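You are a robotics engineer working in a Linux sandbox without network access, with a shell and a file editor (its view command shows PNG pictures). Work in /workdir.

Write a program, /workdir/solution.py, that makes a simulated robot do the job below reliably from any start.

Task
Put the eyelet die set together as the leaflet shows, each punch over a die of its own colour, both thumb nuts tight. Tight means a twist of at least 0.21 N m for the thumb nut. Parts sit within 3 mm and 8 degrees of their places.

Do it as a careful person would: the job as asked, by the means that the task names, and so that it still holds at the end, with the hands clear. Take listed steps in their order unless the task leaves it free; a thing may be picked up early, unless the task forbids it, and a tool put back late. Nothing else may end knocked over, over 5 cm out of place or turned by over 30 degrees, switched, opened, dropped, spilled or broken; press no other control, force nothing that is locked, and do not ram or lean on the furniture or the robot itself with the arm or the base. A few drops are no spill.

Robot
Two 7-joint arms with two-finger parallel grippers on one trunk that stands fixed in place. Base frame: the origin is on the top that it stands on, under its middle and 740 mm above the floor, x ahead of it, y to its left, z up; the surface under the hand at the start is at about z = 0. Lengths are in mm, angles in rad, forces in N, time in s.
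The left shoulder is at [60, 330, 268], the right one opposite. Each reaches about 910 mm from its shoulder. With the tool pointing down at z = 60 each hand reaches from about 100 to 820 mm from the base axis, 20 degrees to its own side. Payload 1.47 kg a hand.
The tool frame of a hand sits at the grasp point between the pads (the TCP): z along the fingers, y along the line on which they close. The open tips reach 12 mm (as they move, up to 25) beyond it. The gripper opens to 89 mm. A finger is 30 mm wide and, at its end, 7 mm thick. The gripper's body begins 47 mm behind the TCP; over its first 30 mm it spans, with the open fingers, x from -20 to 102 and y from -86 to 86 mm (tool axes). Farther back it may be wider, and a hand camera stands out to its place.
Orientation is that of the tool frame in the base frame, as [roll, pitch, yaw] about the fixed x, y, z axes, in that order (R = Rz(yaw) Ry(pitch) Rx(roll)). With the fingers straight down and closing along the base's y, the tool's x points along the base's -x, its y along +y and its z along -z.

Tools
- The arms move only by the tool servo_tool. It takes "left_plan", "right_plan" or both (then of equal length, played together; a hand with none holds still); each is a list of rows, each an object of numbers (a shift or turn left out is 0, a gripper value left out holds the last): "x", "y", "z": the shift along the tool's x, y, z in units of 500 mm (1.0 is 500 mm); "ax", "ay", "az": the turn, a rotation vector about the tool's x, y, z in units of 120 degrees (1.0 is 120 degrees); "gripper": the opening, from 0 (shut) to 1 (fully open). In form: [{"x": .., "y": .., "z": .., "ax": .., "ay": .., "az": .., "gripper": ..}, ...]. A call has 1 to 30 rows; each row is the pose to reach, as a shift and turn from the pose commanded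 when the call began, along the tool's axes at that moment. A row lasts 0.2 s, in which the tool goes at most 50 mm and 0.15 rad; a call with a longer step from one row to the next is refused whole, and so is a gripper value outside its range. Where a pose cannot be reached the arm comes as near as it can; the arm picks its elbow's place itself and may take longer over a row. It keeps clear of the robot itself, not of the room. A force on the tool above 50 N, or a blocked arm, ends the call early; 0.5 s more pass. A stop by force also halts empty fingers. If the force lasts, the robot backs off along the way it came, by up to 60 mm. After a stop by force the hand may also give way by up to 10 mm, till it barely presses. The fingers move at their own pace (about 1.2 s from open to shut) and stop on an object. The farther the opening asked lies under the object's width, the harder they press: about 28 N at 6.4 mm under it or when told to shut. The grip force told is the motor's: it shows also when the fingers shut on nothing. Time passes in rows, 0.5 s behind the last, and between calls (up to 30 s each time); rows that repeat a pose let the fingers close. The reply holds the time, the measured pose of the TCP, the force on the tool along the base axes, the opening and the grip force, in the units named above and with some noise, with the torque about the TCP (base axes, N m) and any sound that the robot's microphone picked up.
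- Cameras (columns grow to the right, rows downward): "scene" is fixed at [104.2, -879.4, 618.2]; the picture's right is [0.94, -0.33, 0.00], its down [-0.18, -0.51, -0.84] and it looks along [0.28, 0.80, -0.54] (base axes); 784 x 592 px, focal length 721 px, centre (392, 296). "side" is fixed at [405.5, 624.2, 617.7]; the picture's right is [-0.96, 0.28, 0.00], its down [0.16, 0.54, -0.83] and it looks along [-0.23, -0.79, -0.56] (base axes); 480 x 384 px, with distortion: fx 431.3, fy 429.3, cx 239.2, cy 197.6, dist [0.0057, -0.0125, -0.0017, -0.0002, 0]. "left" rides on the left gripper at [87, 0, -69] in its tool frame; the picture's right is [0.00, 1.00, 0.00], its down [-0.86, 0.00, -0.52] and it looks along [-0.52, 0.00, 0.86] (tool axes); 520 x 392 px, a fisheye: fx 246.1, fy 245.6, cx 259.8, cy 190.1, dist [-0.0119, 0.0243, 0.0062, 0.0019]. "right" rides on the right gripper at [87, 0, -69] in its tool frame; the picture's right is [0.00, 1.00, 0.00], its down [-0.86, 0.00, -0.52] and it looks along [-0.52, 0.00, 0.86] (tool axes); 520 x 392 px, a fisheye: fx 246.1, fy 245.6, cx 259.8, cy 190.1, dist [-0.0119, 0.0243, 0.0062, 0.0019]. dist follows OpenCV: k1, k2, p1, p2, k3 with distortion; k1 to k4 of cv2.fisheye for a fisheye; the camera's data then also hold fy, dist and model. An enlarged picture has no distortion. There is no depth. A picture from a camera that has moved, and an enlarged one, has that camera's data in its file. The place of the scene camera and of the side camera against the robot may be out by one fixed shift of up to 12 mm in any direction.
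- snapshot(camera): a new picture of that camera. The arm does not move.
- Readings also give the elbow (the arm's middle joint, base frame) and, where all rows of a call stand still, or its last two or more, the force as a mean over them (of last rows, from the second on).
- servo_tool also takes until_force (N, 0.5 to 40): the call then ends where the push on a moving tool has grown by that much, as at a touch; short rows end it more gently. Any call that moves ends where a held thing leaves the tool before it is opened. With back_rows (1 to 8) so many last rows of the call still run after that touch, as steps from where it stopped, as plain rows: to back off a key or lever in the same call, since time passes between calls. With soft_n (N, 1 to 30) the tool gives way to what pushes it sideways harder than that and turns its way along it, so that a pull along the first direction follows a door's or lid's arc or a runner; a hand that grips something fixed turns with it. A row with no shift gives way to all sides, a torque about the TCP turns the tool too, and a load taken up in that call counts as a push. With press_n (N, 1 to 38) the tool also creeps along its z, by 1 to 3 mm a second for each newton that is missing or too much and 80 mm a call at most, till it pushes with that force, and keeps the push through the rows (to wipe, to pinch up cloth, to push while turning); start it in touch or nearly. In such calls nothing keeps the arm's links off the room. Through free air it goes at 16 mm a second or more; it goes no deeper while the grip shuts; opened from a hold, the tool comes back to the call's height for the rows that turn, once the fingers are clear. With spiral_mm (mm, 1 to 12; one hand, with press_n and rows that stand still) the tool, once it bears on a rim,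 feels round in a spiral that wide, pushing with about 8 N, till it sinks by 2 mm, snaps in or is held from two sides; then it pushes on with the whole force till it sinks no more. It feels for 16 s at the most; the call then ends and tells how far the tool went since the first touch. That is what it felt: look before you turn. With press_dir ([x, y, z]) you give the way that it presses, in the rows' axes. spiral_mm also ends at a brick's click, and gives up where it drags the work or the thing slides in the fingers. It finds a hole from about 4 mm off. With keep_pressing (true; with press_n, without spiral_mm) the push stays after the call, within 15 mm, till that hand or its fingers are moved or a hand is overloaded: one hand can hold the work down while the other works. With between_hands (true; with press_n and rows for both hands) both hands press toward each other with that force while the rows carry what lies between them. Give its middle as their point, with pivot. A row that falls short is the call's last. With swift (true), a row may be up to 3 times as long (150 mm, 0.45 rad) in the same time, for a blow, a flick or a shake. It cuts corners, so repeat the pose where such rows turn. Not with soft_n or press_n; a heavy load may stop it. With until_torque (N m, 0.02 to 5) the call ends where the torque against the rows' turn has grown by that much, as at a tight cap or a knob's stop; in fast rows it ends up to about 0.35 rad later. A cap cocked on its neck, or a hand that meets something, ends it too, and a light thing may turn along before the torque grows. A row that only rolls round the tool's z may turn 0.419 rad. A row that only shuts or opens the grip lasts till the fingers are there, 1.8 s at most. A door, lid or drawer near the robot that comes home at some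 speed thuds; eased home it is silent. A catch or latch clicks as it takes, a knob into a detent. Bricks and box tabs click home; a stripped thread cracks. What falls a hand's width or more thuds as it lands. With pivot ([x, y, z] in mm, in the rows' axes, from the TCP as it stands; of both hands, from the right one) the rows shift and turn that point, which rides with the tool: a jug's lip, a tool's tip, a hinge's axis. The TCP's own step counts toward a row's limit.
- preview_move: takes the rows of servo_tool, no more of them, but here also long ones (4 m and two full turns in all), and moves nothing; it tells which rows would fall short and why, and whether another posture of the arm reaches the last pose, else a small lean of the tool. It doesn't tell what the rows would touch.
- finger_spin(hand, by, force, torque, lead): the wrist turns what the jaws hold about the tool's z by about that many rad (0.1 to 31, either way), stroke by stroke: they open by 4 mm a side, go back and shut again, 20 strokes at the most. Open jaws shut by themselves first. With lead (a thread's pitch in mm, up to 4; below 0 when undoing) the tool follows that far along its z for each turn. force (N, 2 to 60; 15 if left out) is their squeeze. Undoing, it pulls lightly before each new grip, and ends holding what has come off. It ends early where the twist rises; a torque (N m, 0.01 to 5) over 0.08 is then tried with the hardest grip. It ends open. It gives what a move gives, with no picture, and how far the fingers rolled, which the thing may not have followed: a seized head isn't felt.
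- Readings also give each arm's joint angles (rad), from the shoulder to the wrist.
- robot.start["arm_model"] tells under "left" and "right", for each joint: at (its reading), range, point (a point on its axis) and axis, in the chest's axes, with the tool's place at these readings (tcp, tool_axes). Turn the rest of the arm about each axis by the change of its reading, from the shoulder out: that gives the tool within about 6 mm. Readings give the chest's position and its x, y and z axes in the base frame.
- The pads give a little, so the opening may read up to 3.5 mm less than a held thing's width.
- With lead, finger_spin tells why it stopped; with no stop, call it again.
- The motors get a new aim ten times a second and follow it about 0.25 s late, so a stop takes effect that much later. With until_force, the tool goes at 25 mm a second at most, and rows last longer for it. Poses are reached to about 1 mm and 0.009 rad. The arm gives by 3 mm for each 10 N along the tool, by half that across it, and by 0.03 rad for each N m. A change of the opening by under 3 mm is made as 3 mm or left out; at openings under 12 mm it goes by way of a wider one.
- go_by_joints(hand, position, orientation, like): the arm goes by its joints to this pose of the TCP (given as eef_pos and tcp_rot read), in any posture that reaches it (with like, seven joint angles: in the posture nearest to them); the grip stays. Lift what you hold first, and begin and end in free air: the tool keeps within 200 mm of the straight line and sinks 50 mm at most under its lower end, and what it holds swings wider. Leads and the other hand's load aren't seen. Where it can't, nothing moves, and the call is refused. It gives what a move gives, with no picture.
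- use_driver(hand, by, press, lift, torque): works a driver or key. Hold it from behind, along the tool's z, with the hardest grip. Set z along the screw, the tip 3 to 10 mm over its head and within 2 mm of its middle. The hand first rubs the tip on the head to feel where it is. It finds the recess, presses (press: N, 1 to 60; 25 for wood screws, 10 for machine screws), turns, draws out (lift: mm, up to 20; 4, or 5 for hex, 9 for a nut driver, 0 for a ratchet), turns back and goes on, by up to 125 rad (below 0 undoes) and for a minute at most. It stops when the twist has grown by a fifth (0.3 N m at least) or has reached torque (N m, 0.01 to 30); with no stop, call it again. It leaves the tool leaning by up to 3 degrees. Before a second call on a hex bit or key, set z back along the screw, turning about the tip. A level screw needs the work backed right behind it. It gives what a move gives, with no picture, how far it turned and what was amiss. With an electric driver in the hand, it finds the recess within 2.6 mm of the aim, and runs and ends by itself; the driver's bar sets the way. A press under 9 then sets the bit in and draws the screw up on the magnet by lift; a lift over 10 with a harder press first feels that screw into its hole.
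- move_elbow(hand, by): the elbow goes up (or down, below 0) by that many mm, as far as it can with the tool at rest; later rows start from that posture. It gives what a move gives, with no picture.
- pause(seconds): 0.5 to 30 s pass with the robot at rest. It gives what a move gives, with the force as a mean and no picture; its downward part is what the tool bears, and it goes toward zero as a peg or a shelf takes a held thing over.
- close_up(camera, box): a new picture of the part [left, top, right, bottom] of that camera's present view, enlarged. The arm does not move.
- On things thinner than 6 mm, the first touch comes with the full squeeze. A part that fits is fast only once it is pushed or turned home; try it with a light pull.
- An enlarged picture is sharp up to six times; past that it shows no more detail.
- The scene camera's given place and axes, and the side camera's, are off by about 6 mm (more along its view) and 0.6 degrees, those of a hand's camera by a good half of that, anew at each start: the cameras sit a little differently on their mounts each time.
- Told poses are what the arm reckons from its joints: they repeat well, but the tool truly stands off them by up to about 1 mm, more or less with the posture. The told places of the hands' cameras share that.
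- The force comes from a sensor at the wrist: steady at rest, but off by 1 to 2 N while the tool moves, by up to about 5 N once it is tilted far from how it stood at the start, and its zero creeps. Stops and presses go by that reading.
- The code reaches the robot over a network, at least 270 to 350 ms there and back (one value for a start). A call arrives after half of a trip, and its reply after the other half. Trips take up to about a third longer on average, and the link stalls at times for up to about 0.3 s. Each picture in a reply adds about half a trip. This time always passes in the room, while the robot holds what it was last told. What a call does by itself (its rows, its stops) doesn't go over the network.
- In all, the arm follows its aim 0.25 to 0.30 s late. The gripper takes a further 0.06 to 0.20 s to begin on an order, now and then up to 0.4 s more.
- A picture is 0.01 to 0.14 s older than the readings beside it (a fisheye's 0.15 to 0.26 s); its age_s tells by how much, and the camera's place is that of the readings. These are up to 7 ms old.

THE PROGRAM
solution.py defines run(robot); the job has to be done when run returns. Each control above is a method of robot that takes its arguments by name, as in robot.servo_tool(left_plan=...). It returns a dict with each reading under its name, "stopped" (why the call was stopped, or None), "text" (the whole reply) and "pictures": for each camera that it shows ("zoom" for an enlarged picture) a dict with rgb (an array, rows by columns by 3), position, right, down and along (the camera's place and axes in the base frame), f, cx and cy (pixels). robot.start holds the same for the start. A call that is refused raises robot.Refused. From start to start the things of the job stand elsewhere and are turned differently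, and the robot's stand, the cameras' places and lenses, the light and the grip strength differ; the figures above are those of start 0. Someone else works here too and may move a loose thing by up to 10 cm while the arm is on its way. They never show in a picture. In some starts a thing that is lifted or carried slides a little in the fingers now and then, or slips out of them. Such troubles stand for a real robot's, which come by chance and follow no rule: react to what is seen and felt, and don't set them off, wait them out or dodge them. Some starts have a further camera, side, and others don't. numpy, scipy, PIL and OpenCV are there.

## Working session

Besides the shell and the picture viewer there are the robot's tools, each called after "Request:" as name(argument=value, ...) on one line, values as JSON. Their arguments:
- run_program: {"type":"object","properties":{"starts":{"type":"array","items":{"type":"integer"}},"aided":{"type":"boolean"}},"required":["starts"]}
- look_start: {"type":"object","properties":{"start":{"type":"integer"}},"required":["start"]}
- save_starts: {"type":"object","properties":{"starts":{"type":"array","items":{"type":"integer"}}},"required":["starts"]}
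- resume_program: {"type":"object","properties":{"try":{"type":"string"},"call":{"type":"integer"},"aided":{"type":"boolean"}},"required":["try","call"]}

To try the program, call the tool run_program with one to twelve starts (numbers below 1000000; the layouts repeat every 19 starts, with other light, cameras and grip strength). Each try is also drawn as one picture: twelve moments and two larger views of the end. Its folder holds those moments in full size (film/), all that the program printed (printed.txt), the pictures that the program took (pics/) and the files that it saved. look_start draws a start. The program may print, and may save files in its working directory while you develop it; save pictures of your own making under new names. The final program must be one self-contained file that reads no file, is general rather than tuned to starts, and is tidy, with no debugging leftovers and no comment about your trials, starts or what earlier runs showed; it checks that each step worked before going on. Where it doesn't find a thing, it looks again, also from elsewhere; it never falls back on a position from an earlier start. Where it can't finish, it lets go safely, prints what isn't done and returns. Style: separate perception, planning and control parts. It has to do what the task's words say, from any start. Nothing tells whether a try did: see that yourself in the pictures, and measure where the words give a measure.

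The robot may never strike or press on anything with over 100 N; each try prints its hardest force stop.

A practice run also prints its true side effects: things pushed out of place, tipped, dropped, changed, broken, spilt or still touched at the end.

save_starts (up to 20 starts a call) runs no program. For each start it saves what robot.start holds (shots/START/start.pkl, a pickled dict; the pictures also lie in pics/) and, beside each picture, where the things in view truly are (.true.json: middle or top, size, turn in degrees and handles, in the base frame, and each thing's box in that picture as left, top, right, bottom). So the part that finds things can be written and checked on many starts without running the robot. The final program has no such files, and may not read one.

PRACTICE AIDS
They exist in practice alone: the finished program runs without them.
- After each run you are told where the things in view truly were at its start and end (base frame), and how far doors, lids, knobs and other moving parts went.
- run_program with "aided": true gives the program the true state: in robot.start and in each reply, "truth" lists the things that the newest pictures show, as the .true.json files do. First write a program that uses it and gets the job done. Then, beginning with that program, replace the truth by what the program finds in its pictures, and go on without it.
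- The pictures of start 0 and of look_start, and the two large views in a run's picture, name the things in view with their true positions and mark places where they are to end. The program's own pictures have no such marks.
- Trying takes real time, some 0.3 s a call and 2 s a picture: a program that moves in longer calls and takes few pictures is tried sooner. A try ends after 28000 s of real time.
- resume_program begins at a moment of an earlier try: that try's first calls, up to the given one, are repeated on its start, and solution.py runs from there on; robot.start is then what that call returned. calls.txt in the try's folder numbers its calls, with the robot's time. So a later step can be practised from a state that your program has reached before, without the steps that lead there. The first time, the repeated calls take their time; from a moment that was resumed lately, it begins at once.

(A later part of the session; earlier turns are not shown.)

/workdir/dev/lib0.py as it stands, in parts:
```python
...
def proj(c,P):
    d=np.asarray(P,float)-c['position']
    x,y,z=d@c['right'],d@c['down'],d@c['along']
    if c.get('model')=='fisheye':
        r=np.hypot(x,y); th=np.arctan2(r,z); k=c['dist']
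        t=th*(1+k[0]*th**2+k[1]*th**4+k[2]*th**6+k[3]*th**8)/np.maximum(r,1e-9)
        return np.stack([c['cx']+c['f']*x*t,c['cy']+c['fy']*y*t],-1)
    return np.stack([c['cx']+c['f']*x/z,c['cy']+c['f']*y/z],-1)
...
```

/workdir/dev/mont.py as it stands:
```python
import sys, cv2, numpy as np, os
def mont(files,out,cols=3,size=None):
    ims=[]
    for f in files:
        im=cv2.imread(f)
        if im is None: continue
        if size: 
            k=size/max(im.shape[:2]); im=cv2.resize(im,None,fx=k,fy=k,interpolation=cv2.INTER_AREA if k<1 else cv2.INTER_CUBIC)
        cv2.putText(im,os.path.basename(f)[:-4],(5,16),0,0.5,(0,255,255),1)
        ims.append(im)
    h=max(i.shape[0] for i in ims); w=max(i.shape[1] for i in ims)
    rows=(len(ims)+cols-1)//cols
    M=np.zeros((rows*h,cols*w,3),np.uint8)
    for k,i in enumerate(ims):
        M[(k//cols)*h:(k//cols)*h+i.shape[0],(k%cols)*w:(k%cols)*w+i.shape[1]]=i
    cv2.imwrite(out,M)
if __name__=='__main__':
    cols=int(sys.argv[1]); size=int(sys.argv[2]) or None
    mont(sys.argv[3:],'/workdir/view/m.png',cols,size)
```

Request:
run_program(starts=[0,1,4,7,15,2,3,5])

```text
start 0: the program ran to its end; ended at 22 s after 3 calls; force stops 0; side effects: none; picture: runs/017_start0/film.png
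truly, at the start (base frame, mm): die shoe middle [450.0, -140.0, 60.0], turned 98.0 degrees; eyelet die middle [334.0, -169.0, 13.0], turned 76.0 degrees; eyelet punch middle [460.0, 109.0, 7.0], turned -173.0 degrees; eyelet die middle [267.0, -112.0, 13.0], turned -117.0 degrees; eyelet punch middle [218.0, 187.0, 7.0], turned 11.0 degrees; hook die middle [300.0, -52.0, 11.0], turned 175.0 degrees; hook punch middle [159.0, -117.0, 22.0], turned 124.0 degrees; hook die middle [295.0, -235.0, 11.0], turned -29.0 degrees; hook punch middle [290.0, -11.0, 31.0], turned -87.0 degrees; die spring middle [420.0, 157.0, 31.0], turned 75.0 degrees; nylon collar middle [507.0, 84.0, 5.0], turned 79.0 degrees; die spring middle [329.0, -106.0, 22.0], turned 6.0 degrees; nylon collar middle [166.0, 116.0, 5.0], turned -137.0 degrees; punch holder middle [351.0, -315.0, 28.0], turned -168.0 degrees; striker plate middle [366.0, -388.0, 25.0], turned -168.0 degrees; edge fence middle [378.0, -449.0, 29.0], turned -168.0 degrees
truly, at the end (base frame, mm): die shoe middle [450.0, -140.0, 60.0], turned 98.0 degrees; eyelet die middle [334.0, -169.0, 13.0], turned 76.0 degrees; eyelet punch middle [460.0, 109.0, 7.0], turned -173.0 degrees; eyelet die middle [267.0, -112.0, 13.0], turned -117.0 degrees; eyelet punch middle [218.0, 187.0, 7.0], turned 11.0 degrees; hook die middle [300.0, -52.0, 11.0], turned 175.0 degrees; hook punch middle [159.0, -117.0, 22.0], turned 124.0 degrees; hook die middle [295.0, -235.0, 11.0], turned -29.0 degrees; hook punch middle [290.0, -11.0, 31.0], turned -87.0 degrees; die spring middle [420.0, 157.0, 31.0], turned 75.0 degrees; nylon collar middle [507.0, 84.0, 5.0], turned 79.0 degrees; die spring middle [329.0, -106.0, 22.0], turned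 6.0 degrees; nylon collar middle [166.0, 116.0, 5.0], turned -137.0 degrees; punch holder middle [351.0, -315.0, 28.0], turned -168.0 degrees; striker plate middle [366.0, -388.0, 25.0], turned -168.0 degrees; edge fence middle [378.0, -449.0, 29.0], turned -168.0 degrees
5169.7 10.1 2.2 1.3 2 0.194260174 0.20556259155273438 (592, 784, 3)

start 1: the program ran to its end; ended at 22 s after 3 calls; force stops 0; side effects: none; picture: runs/017_start1/film.png
truly, at the start (base frame, mm): die shoe middle [310.0, -188.0, 60.0], turned -84.0 degrees; eyelet die middle [80.0, 25.0, 13.0], turned -100.0 degrees; eyelet punch middle [368.0, 31.0, 16.0], turned 175.0 degrees; eyelet die middle [105.0, -18.0, 13.0], turned 99.0 degrees; eyelet punch middle [346.0, 75.0, 16.0], turned -4.0 degrees; hook die middle [285.0, 81.0, 20.0], turned -12.0 degrees; hook punch middle [208.0, -237.0, 22.0], turned 142.0 degrees; hook die middle [111.0, -75.0, 11.0], turned -23.0 degrees; hook punch middle [173.0, 150.0, 22.0], turned -148.0 degrees; die spring middle [207.0, -95.0, 22.0], turned 24.0 degrees; nylon collar middle [338.0, 133.0, 11.0], turned 109.0 degrees; die spring middle [506.0, 38.0, 22.0], turned 163.0 degrees; nylon collar middle [442.0, -234.0, 5.0], turned 131.0 degrees; punch holder middle [344.0, -386.0, 28.0], turned 180.0 degrees; striker plate middle [344.0, -460.0, 25.0], turned 180.0 degrees; edge fence middle [343.0, -522.0, 29.0], turned 180.0 degrees
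truly, at the end (base frame, mm): die shoe middle [310.0, -188.0, 60.0], turned -84.0 degrees; eyelet die middle [80.0, 25.0, 13.0], turned -100.0 degrees; eyelet punch middle [368.0, 31.0, 16.0], turned 175.0 degrees; eyelet die middle [105.0, -18.0, 13.0], turned 99.0 degrees; eyelet punch middle [346.0, 75.0, 16.0], turned -4.0 degrees; hook die middle [285.0, 81.0, 20.0], turned -12.0 degrees; hook punch middle [208.0, -237.0, 22.0], turned 142.0 degrees; hook die middle [111.0, -75.0, 11.0], turned -23.0 degrees; hook punch middle [173.0, 150.0, 22.0], turned -148.0 degrees; die spring middle [207.0, -95.0, 22.0], turned 24.0 degrees; nylon collar middle [338.0, 133.0, 11.0], turned 109.0 degrees; die spring middle [506.0, 38.0, 22.0], turned 163.0 degrees; nylon collar middle [442.0, -234.0, 5.0], turned 131.0 degrees; punch holder middle [344.0, -386.0, 28.0], turned 180.0 degrees; striker plate middle [344.0, -460.0, 25.0], turned 180.0 degrees; edge fence middle [343.0, -522.0, 29.0], turned 180.0 degrees
5167.9 9.2 1.2 1.3 2 0.197425951 0.2175588607788086 (592, 784, 3)

start 4: the program ran to its end; ended at 22 s after 3 calls; force stops 0; side effects: none; picture: runs/017_start4/film.png
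truly, at the start (base frame, mm): die shoe middle [321.0, -100.0, 60.0], turned -90.0 degrees; eyelet die middle [500.0, 9.0, 13.0], turned -159.0 degrees; eyelet punch middle [192.0, 255.0, 7.0], turned 28.0 degrees; eyelet die middle [189.0, 86.0, 13.0], turned -23.0 degrees; eyelet punch middle [257.0, 23.0, 12.0], turned 21.0 degrees; hook die middle [231.0, -90.0, 11.0], turned 38.0 degrees; hook punch middle [419.0, 55.0, 31.0], turned 118.0 degrees; hook die middle [450.0, -13.0, 11.0], turned 29.0 degrees; hook punch middle [67.0, 71.0, 22.0], turned -141.0 degrees; die spring middle [447.0, -61.0, 22.0], turned -125.0 degrees; nylon collar middle [167.0, -161.0, 5.0], turned 18.0 degrees; die spring middle [138.0, 53.0, 22.0], turned 97.0 degrees; nylon collar middle [509.0, 234.0, 5.0], turned 122.0 degrees; punch holder middle [268.0, -301.0, 28.0], turned 171.0 degrees; striker plate middle [256.0, -374.0, 25.0], turned 171.0 degrees; edge fence middle [246.0, -436.0, 29.0], turned 171.0 degrees
truly, at the end (base frame, mm): die shoe middle [321.0, -100.0, 60.0], turned -90.0 degrees; eyelet die middle [500.0, 9.0, 13.0], turned -159.0 degrees; eyelet punch middle [192.0, 255.0, 7.0], turned 28.0 degrees; eyelet die middle [189.0, 86.0, 13.0], turned -23.0 degrees; eyelet punch middle [257.0, 23.0, 12.0], turned 21.0 degrees; hook die middle [231.0, -90.0, 11.0], turned 38.0 degrees; hook punch middle [419.0, 55.0, 31.0], turned 118.0 degrees; hook die middle [450.0, -13.0, 11.0], turned 29.0 degrees; hook punch middle [67.0, 71.0, 22.0], turned -141.0 degrees; die spring middle [447.0, -61.0, 22.0], turned -125.0 degrees; nylon collar middle [167.0, -161.0, 5.0], turned 18.0 degrees; die spring middle [138.0, 53.0, 22.0], turned 97.0 degrees; nylon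 collar middle [509.0, 234.0, 5.0], turned 122.0 degrees; punch holder middle [268.0, -301.0, 28.0], turned 171.0 degrees; striker plate middle [256.0, -374.0, 25.0], turned 171.0 degrees; edge fence middle [246.0, -436.0, 29.0], turned 171.0 degrees
5189.3 8.9 1.1 0.9 2 0.180951199 0.19305920600891113 (592, 784, 3)

start 7: the program ran to its end; ended at 22 s after 3 calls; force stops 0; side effects: none; picture: runs/017_start7/film.png
truly, at the start (base frame, mm): die shoe middle [347.0, -116.0, 60.0], turned -85.0 degrees; eyelet die middle [440.0, -19.0, 13.0], turned -31.0 degrees; eyelet punch middle [242.0, -21.0, 7.0], turned -137.0 degrees; eyelet die middle [413.0, 92.0, 22.0], turned 56.0 degrees; eyelet punch middle [455.0, 142.0, 12.0], turned -70.0 degrees; hook die middle [169.0, 16.0, 11.0], turned 64.0 degrees; hook punch middle [296.0, 14.0, 22.0], turned 91.0 degrees; hook die middle [174.0, 159.0, 11.0], turned -23.0 degrees; hook punch middle [493.0, -59.0, 22.0], turned -43.0 degrees; die spring middle [134.0, 213.0, 22.0], turned -110.0 degrees; nylon collar middle [555.0, 189.0, 5.0], turned -64.0 degrees; die spring middle [478.0, 218.0, 13.0], turned -89.0 degrees; nylon collar middle [385.0, 226.0, 14.0], turned 64.0 degrees; punch holder middle [280.0, -305.0, 28.0], turned 165.0 degrees; striker plate middle [261.0, -376.0, 25.0], turned 165.0 degrees; edge fence middle [245.0, -436.0, 29.0], turned 165.0 degrees
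truly, at the end (base frame, mm): die shoe middle [347.0, -116.0, 60.0], turned -85.0 degrees; eyelet die middle [440.0, -19.0, 13.0], turned -31.0 degrees; eyelet punch middle [242.0, -21.0, 7.0], turned -137.0 degrees; eyelet die middle [413.0, 92.0, 22.0], turned 56.0 degrees; eyelet punch middle [455.0, 142.0, 12.0], turned -70.0 degrees; hook die middle [169.0, 16.0, 11.0], turned 64.0 degrees; hook punch middle [296.0, 14.0, 22.0], turned 91.0 degrees; hook die middle [174.0, 159.0, 11.0], turned -23.0 degrees; hook punch middle [493.0, -59.0, 22.0], turned -43.0 degrees; die spring middle [134.0, 213.0, 22.0], turned -110.0 degrees; nylon collar middle [555.0, 189.0, 5.0], turned -64.0 degrees; die spring middle [478.0, 218.0, 13.0], turned -89.0 degrees; nylon collar middle [385.0, 226.0, 14.0], turned 64.0 degrees; punch holder middle [280.0, -305.0, 28.0], turned 165.0 degrees; striker plate middle [261.0, -376.0, 25.0], turned 165.0 degrees; edge fence middle [245.0, -436.0, 29.0], turned 165.0 degrees
5189.9 8.4 1.1 0.8 2 0.176974441 0.18611907958984375 (592, 784, 3)

start 15: the program ran to its end; ended at 22 s after 3 calls; force stops 0; side effects: none; picture: runs/017_start15/film.png
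truly, at the start (base frame, mm): die shoe middle [280.0, -218.0, 60.0], turned -94.0 degrees; eyelet die middle [192.0, 116.0, 13.0], turned -106.0 degrees; eyelet punch middle [294.0, 142.0, 7.0], turned -83.0 degrees; eyelet die middle [454.0, -106.0, 13.0], turned 93.0 degrees; eyelet punch middle [513.0, 55.0, 7.0], turned -120.0 degrees; hook die middle [105.0, -114.0, 11.0], turned 170.0 degrees; hook punch middle [174.0, 16.0, 22.0], turned 65.0 degrees; hook die middle [379.0, -109.0, 11.0], turned 88.0 degrees; hook punch middle [331.0, 149.0, 12.0], turned 55.0 degrees; die spring middle [463.0, -178.0, 22.0], turned -100.0 degrees; nylon collar middle [135.0, -178.0, 5.0], turned 6.0 degrees; die spring middle [422.0, 122.0, 31.0], turned -165.0 degrees; nylon collar middle [186.0, 61.0, 5.0], turned -14.0 degrees; punch holder middle [274.0, -406.0, 28.0], turned 176.0 degrees; striker plate middle [268.0, -480.0, 25.0], turned 176.0 degrees; edge fence middle [264.0, -542.0, 29.0], turned 176.0 degrees
truly, at the end (base frame, mm): die shoe middle [280.0, -218.0, 60.0], turned -94.0 degrees; eyelet die middle [192.0, 116.0, 13.0], turned -106.0 degrees; eyelet punch middle [294.0, 142.0, 7.0], turned -83.0 degrees; eyelet die middle [454.0, -106.0, 13.0], turned 93.0 degrees; eyelet punch middle [513.0, 55.0, 7.0], turned -120.0 degrees; hook die middle [105.0, -114.0, 11.0], turned 170.0 degrees; hook punch middle [174.0, 16.0, 22.0], turned 65.0 degrees; hook die middle [379.0, -109.0, 11.0], turned 88.0 degrees; hook punch middle [331.0, 149.0, 12.0], turned 55.0 degrees; die spring middle [463.0, -178.0, 22.0], turned -100.0 degrees; nylon collar middle [135.0, -178.0, 5.0], turned 6.0 degrees; die spring middle [422.0, 122.0, 31.0], turned -165.0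 degrees; nylon collar middle [186.0, 61.0, 5.0], turned -14.0 degrees; punch holder middle [274.0, -406.0, 28.0], turned 176.0 degrees; striker plate middle [268.0, -480.0, 25.0], turned 176.0 degrees; edge fence middle [264.0, -542.0, 29.0], turned 176.0 degrees
5188.4 8.4 1.1 0.8 2 0.172724262 0.1814272403717041 (592, 784, 3)

start 2: the program ran to its end; ended at 22 s after 3 calls; force stops 0; side effects: none; picture: runs/017_start2/film.png
truly, at the start (base frame, mm): die shoe middle [138.0, -165.0, 60.0], turned -27.0 degrees; eyelet die middle [114.0, 164.0, 13.0], turned 136.0 degrees; eyelet punch middle [170.0, 199.0, 7.0], turned -78.0 degrees; eyelet die middle [474.0, 80.0, 13.0], turned -44.0 degrees; eyelet punch middle [160.0, -28.0, 7.0], turned 78.0 degrees; hook die middle [378.0, -261.0, 11.0], turned -56.0 degrees; hook punch middle [381.0, 53.0, 31.0], turned -61.0 degrees; hook die middle [315.0, 22.0, 20.0], turned -64.0 degrees; hook punch middle [116.0, 77.0, 22.0], turned 72.0 degrees; die spring middle [71.0, 53.0, 22.0], turned -178.0 degrees; nylon collar middle [396.0, 108.0, 14.0], turned 160.0 degrees; die spring middle [291.0, 216.0, 22.0], turned 179.0 degrees; nylon collar middle [446.0, 167.0, 5.0], turned -73.0 degrees; punch holder middle [309.0, -349.0, 28.0], turned -166.0 degrees; striker plate middle [328.0, -420.0, 25.0], turned -166.0 degrees; edge fence middle [343.0, -481.0, 29.0], turned -166.0 degrees
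truly, at the end (base frame, mm): die shoe middle [138.0, -165.0, 60.0], turned -27.0 degrees; eyelet die middle [114.0, 164.0, 13.0], turned 136.0 degrees; eyelet punch middle [170.0, 199.0, 7.0], turned -78.0 degrees; eyelet die middle [474.0, 80.0, 13.0], turned -44.0 degrees; eyelet punch middle [160.0, -28.0, 7.0], turned 78.0 degrees; hook die middle [378.0, -261.0, 11.0], turned -56.0 degrees; hook punch middle [381.0, 53.0, 31.0], turned -61.0 degrees; hook die middle [315.0, 22.0, 20.0], turned -64.0 degrees; hook punch middle [116.0, 77.0, 22.0], turned 72.0 degrees; die spring middle [71.0, 53.0, 22.0], turned -178.0 degrees; nylon collar middle [396.0, 108.0, 14.0], turned 160.0 degrees; die spring middle [291.0, 216.0, 22.0], turned 179.0 degrees; nylon collar middle [446.0, 167.0, 5.0], turned -73.0 degrees; punch holder middle [309.0, -349.0, 28.0], turned -166.0 degrees; striker plate middle [328.0, -420.0, 25.0], turned -166.0 degrees; edge fence middle [343.0, -481.0, 29.0], turned -166.0 degrees
5168.3 9.8 2.1 1.2 2 0.197569649 0.20859527587890625 (592, 784, 3)

start 3: the program ran to its end; ended at 22 s after 3 calls; force stops 0; side effects: none; picture: runs/017_start3/film.png
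truly, at the start (base frame, mm): die shoe middle [291.0, -216.0, 60.0], turned -85.0 degrees; eyelet die middle [120.0, 114.0, 13.0], turned -100.0 degrees; eyelet punch middle [440.0, 4.0, 7.0], turned 44.0 degrees; eyelet die middle [396.0, -167.0, 13.0], turned 158.0 degrees; eyelet punch middle [165.0, 7.0, 7.0], turned -15.0 degrees; hook die middle [170.0, -294.0, 11.0], turned -3.0 degrees; hook punch middle [514.0, 70.0, 22.0], turned -31.0 degrees; hook die middle [93.0, -119.0, 11.0], turned 152.0 degrees; hook punch middle [402.0, -255.0, 22.0], turned -174.0 degrees; die spring middle [108.0, 174.0, 22.0], turned 87.0 degrees; nylon collar middle [45.0, -172.0, 5.0], turned -158.0 degrees; die spring middle [310.0, -28.0, 31.0], turned 157.0 degrees; nylon collar middle [140.0, -91.0, 5.0], turned -88.0 degrees; punch holder middle [307.0, -364.0, 28.0], turned 179.0 degrees; striker plate middle [306.0, -438.0, 25.0], turned 179.0 degrees; edge fence middle [305.0, -500.0, 29.0], turned 179.0 degrees
truly, at the end (base frame, mm): die shoe middle [291.0, -216.0, 60.0], turned -85.0 degrees; eyelet die middle [120.0, 114.0, 13.0], turned -100.0 degrees; eyelet punch middle [440.0, 4.0, 7.0], turned 44.0 degrees; eyelet die middle [396.0, -167.0, 13.0], turned 158.0 degrees; eyelet punch middle [165.0, 7.0, 7.0], turned -15.0 degrees; hook die middle [170.0, -294.0, 11.0], turned -3.0 degrees; hook punch middle [514.0, 70.0, 22.0], turned -31.0 degrees; hook die middle [93.0, -119.0, 11.0], turned 152.0 degrees; hook punch middle [402.0, -255.0, 22.0], turned -174.0 degrees; die spring middle [108.0, 174.0, 22.0], turned 87.0 degrees; nylon collar middle [45.0, -172.0, 5.0], turned -158.0 degrees; die spring middle [310.0, -28.0, 31.0], turned 157.0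 degrees; nylon collar middle [140.0, -91.0, 5.0], turned -88.0 degrees; punch holder middle [307.0, -364.0, 28.0], turned 179.0 degrees; striker plate middle [306.0, -438.0, 25.0], turned 179.0 degrees; edge fence middle [305.0, -500.0, 29.0], turned 179.0 degrees
5168.8 9.3 2.0 1.2 2 0.19294999 0.2121281623840332 (592, 784, 3)

start 5: the program ran to its end; ended at 22 s after 3 calls; force stops 0; side effects: none; picture: runs/017_start5/film.png
truly, at the start (base frame, mm): die shoe middle [151.0, -132.0, 60.0], turned 0.0 degrees; eyelet die middle [434.0, 128.0, 22.0], turned 166.0 degrees; eyelet punch middle [413.0, 246.0, 7.0], turned 61.0 degrees; eyelet die middle [352.0, 117.0, 22.0], turned -162.0 degrees; eyelet punch middle [165.0, 167.0, 7.0], turned 137.0 degrees; hook die middle [485.0, -85.0, 11.0], turned -123.0 degrees; hook punch middle [442.0, -50.0, 22.0], turned 137.0 degrees; hook die middle [331.0, 234.0, 11.0], turned 87.0 degrees; hook punch middle [476.0, 33.0, 22.0], turned 99.0 degrees; die spring middle [112.0, 0.0, 22.0], turned 156.0 degrees; nylon collar middle [323.0, -6.0, 5.0], turned -88.0 degrees; die spring middle [487.0, -26.0, 22.0], turned -102.0 degrees; nylon collar middle [292.0, -94.0, 5.0], turned -77.0 degrees; punch holder middle [327.0, -281.0, 28.0], turned 158.0 degrees; striker plate middle [300.0, -350.0, 25.0], turned 158.0 degrees; edge fence middle [278.0, -408.0, 29.0], turned 158.0 degrees
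truly, at the end (base frame, mm): die shoe middle [151.0, -132.0, 60.0], turned 0.0 degrees; eyelet die middle [434.0, 128.0, 22.0], turned 166.0 degrees; eyelet punch middle [413.0, 246.0, 7.0], turned 61.0 degrees; eyelet die middle [352.0, 117.0, 22.0], turned -162.0 degrees; eyelet punch middle [165.0, 167.0, 7.0], turned 137.0 degrees; hook die middle [485.0, -85.0, 11.0], turned -123.0 degrees; hook punch middle [442.0, -50.0, 22.0], turned 137.0 degrees; hook die middle [331.0, 234.0, 11.0], turned 87.0 degrees; hook punch middle [476.0, 33.0, 22.0], turned 99.0 degrees; die spring middle [112.0, 0.0, 22.0], turned 156.0 degrees; nylon collar middle [323.0, -6.0, 5.0], turned -88.0 degrees; die spring middle [487.0, -26.0, 22.0], turned -102.0 degrees; nylon collar middle [292.0, -94.0, 5.0], turned -77.0 degrees; punch holder middle [327.0, -281.0, 28.0], turned 158.0 degrees; striker plate middle [300.0, -350.0, 25.0], turned 158.0 degrees; edge fence middle [278.0, -408.0, 29.0], turned 158.0 degrees
5188.8 8.2 1.0 1.2 2 0.17444961400000003 0.18361568450927734 (592, 784, 3)
```

```bash
cd /workdir; python3 - <<'E'
import cv2,numpy as np
ims=[cv2.imread(f'shots/{s}/pics/000_scene.png') for s in (2,3,5,8,11,18)]
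print([i.shape for i in ims])
ims=[cv2.resize(i,(784,592)) for i in ims]
cv2.imwrite('view/m.png',np.vstack([np.hstack(ims[:3]),np.hstack(ims[3:])]))
E
ls runs/005_start7/pics | head -30
```

```text
[(592, 784, 3), (592, 784, 3), (592, 784, 3), (592, 784, 3), (592, 784, 3), (592, 784, 3)]
000_left.json
000_left.png
000_right.json
000_right.png
000_scene.json
000_scene.png
000_side.json
000_side.png
002_right.json
002_right.png
003_zoom.json
003_zoom.png
004_left.json
004_left.png
005_zoom.json
005_zoom.png
008_right.json
008_right.png
009_zoom.json
009_zoom.png
010_left.json
010_left.png
011_zoom.json
011_zoom.png
013_right.json
013_right.png
014_zoom.json
014_zoom.png
015_left.json
015_left.png
```

View /workdir/view/m.png

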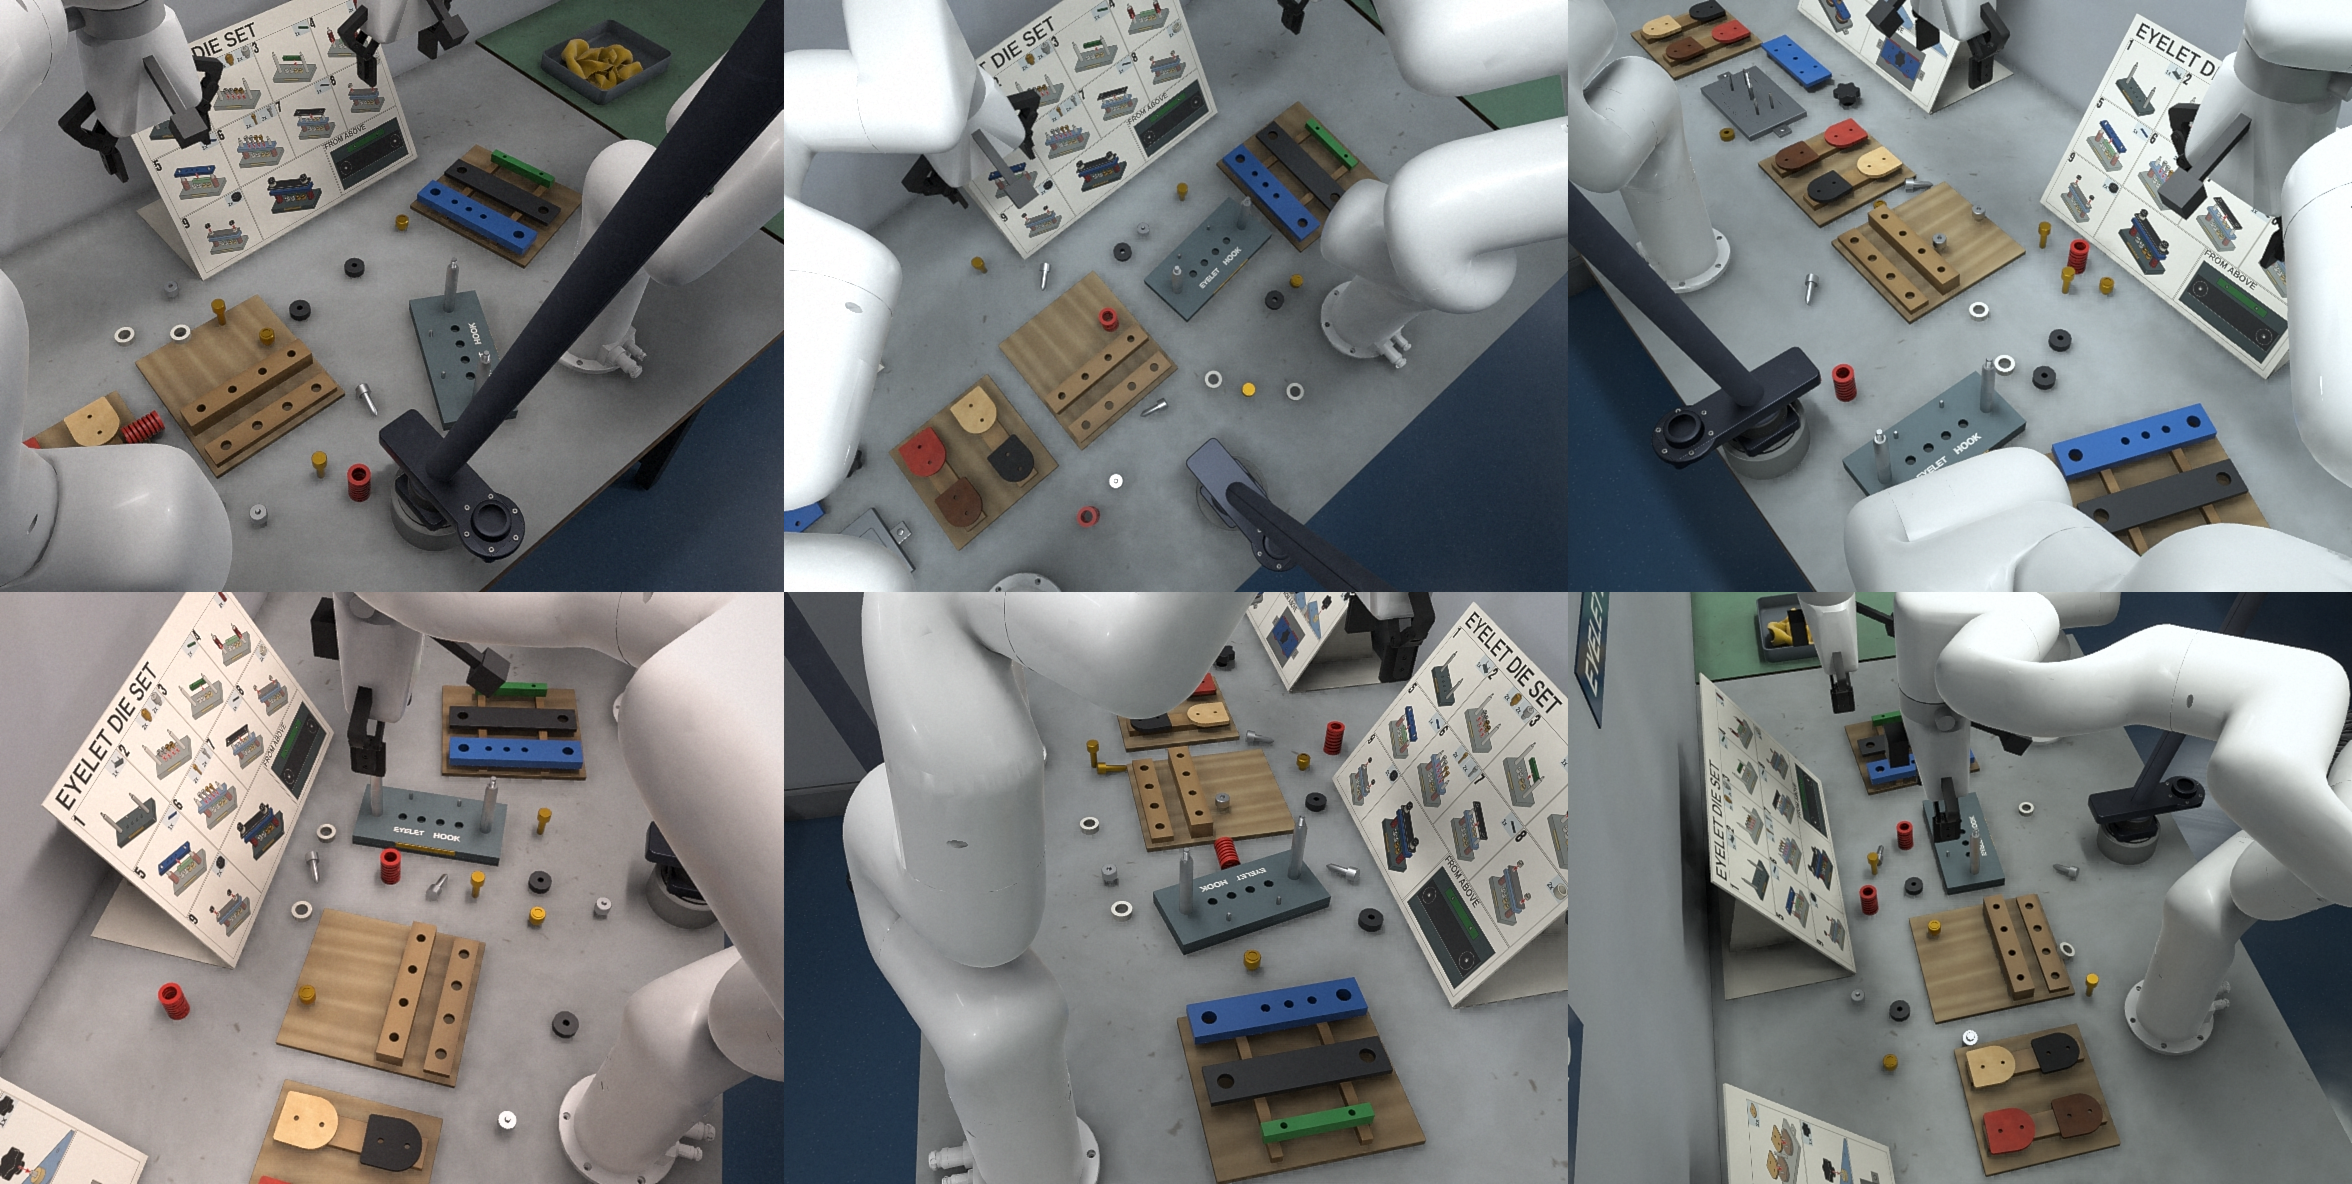

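```bash
cd /workdir; cat > /tmp/mast.py <<'E'
import pickle,cv2,numpy as np,sys
sys.path.insert(0,'dev')
from lib0 import proj
def box(x0,x1,y0,y1,z0,z1):
    c=[np.array([x,y,z]) for x in(x0,x1) for y in(y0,y1) for z in(z0,z1)]
    return [np.linspace(c[i],c[j],12) for i in range(8) for j in range(i) if bin(i^j).count('1')==1]
def circ(x,y,z,r):
    a=np.linspace(0,6.283,30); return np.stack([x+r*np.cos(a),y+r*np.sin(a),z+0*a],1)
L=[circ(0,0,0,46),circ(0,0,35,46)]+box(-110,62,-24,24,85,100)+[circ(0,0,z,18) for z in range(100,900,50)]
ims=[]
for s in (2,3,5,18):
    c=pickle.load(open(f'shots/{s}/start.pkl','rb'))['pictures']['scene']
    im=cv2.resize(c['rgb'][:,:,::-1],None,fx=2,fy=2,interpolation=cv2.INTER_CUBIC)
    for l in L: cv2.polylines(im,[(proj(c,l)*2).astype(np.int32)],False,(0,255,255),1,cv2.LINE_AA)
    u=(proj(c,[0,0,120])*2).astype(int); x=np.clip(u[0]-350,0,im.shape[1]-700); y=np.clip(u[1]-400,0,im.shape[0]-700)
    ims.append(im[y:y+700,x:x+700])
cv2.imwrite('view/m.png',np.vstack([np.hstack(ims[:2]),np.hstack(ims[2:])]))
E
python3 /tmp/mast.py
```

```text
(no output)
```

View /workdir/view/m.png

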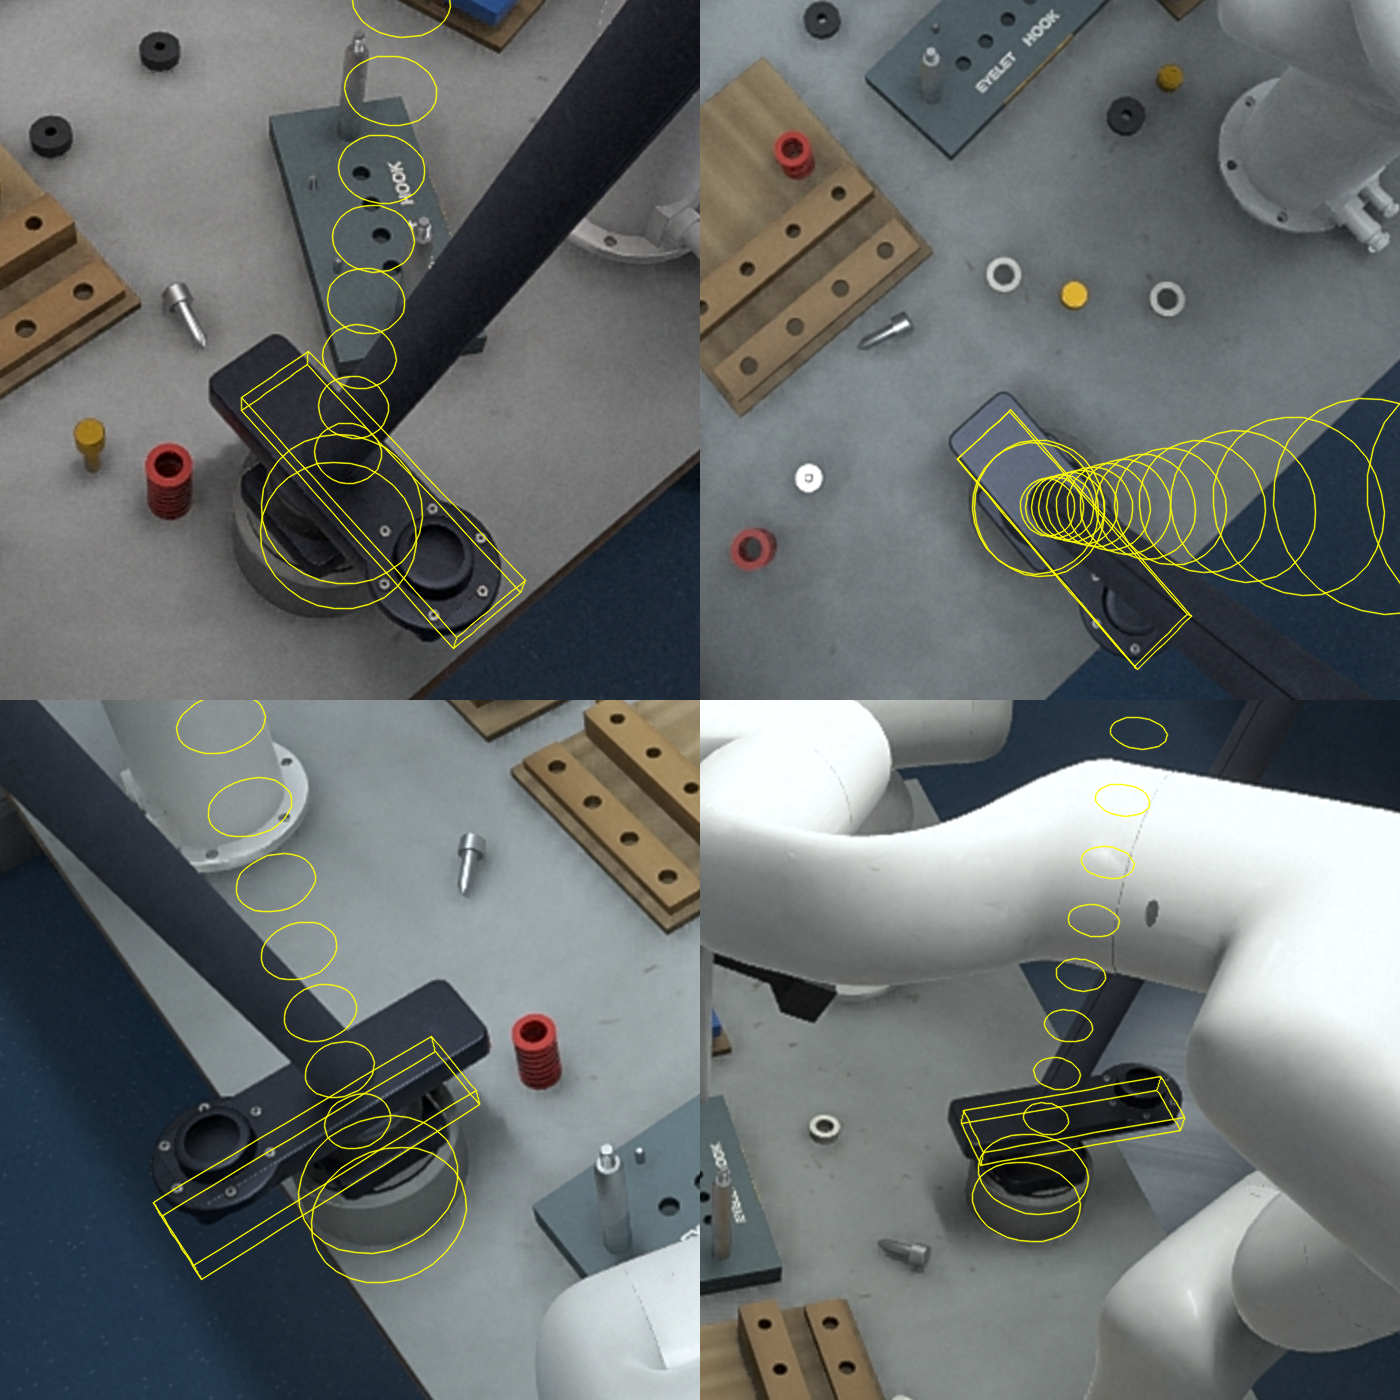

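```bash
cd /workdir; python3 dev/mont.py 4 520 runs/005_start7/pics/*zoom.png; for f in runs/005_start7/pics/00[35]_zoom.json; do cat $f | tr -d '\n '; echo; done; python3 -c "
import pickle
s=pickle.load(open('shots/4/start.pkl','rb')); print(s['arm_model']['right']); print(s['pictures']['right'].keys())"
```

```text
{"position":[431.5,-171.7,369.9],"right":[-0.0004,1.0,-0.0014],"down":[0.9614,0.0009,0.2752],"along":[0.2752,-0.0013,-0.9614],"f":447.3,"cx":259.2,"cy":416.8,"age_s":0.178}
{"position":[429.3,279.2,370.3],"right":[-0.0025,1.0,0.0049],"down":[0.9607,0.0011,0.2775],"along":[0.2775,0.0054,-0.9607],"f":447.3,"cx":259.2,"cy":416.8,"age_s":0.213}
{'at': [0.66288, -0.20577, 0.01361, 1.94918, 0.00244, 1.39853, -2.46615], 'range': [[-3.05433, 3.05433], [-2.02458, 2.05949], [-3.05433, 3.05433], [-0.05236, 3.15905], [-3.05433, 3.05433], [-1.65806, 3.10669], [-3.05433, 3.05433]], 'point': [[60.0, -330.0, 0.0], [60.0, -330.0, 0.0], [12.8, -366.9, 286.9], [52.9, -334.7, 297.6], [326.4, -115.1, 315.1], [326.4, -115.1, 315.1], [385.7, -67.6, 218.1]], 'axis': [[0.0, 0.0, 1.0], [-0.6154, 0.7882, 0.0], [-0.1611, -0.1258, 0.9789], [-0.6259, 0.7799, -0.0028], [0.7686, 0.6162, -0.1718], [-0.6255, 0.7802, -0.0004], [0.0, -0.0006, -1.0]], 'slides': [False, False, False, False, False, False, False], 'tcp': [385.7, -67.7, 68.3], 'tool_axes': [[-1.0, -0.0004, 0.0], [-0.0004, 1.0, -0.0005], [0.0, -0.0006, -1.0]]}
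dict_keys(['position', 'right', 'down', 'along', 'f', 'cx', 'cy', 'fy', 'dist', 'model', 'age_s', 'rgb'])
```

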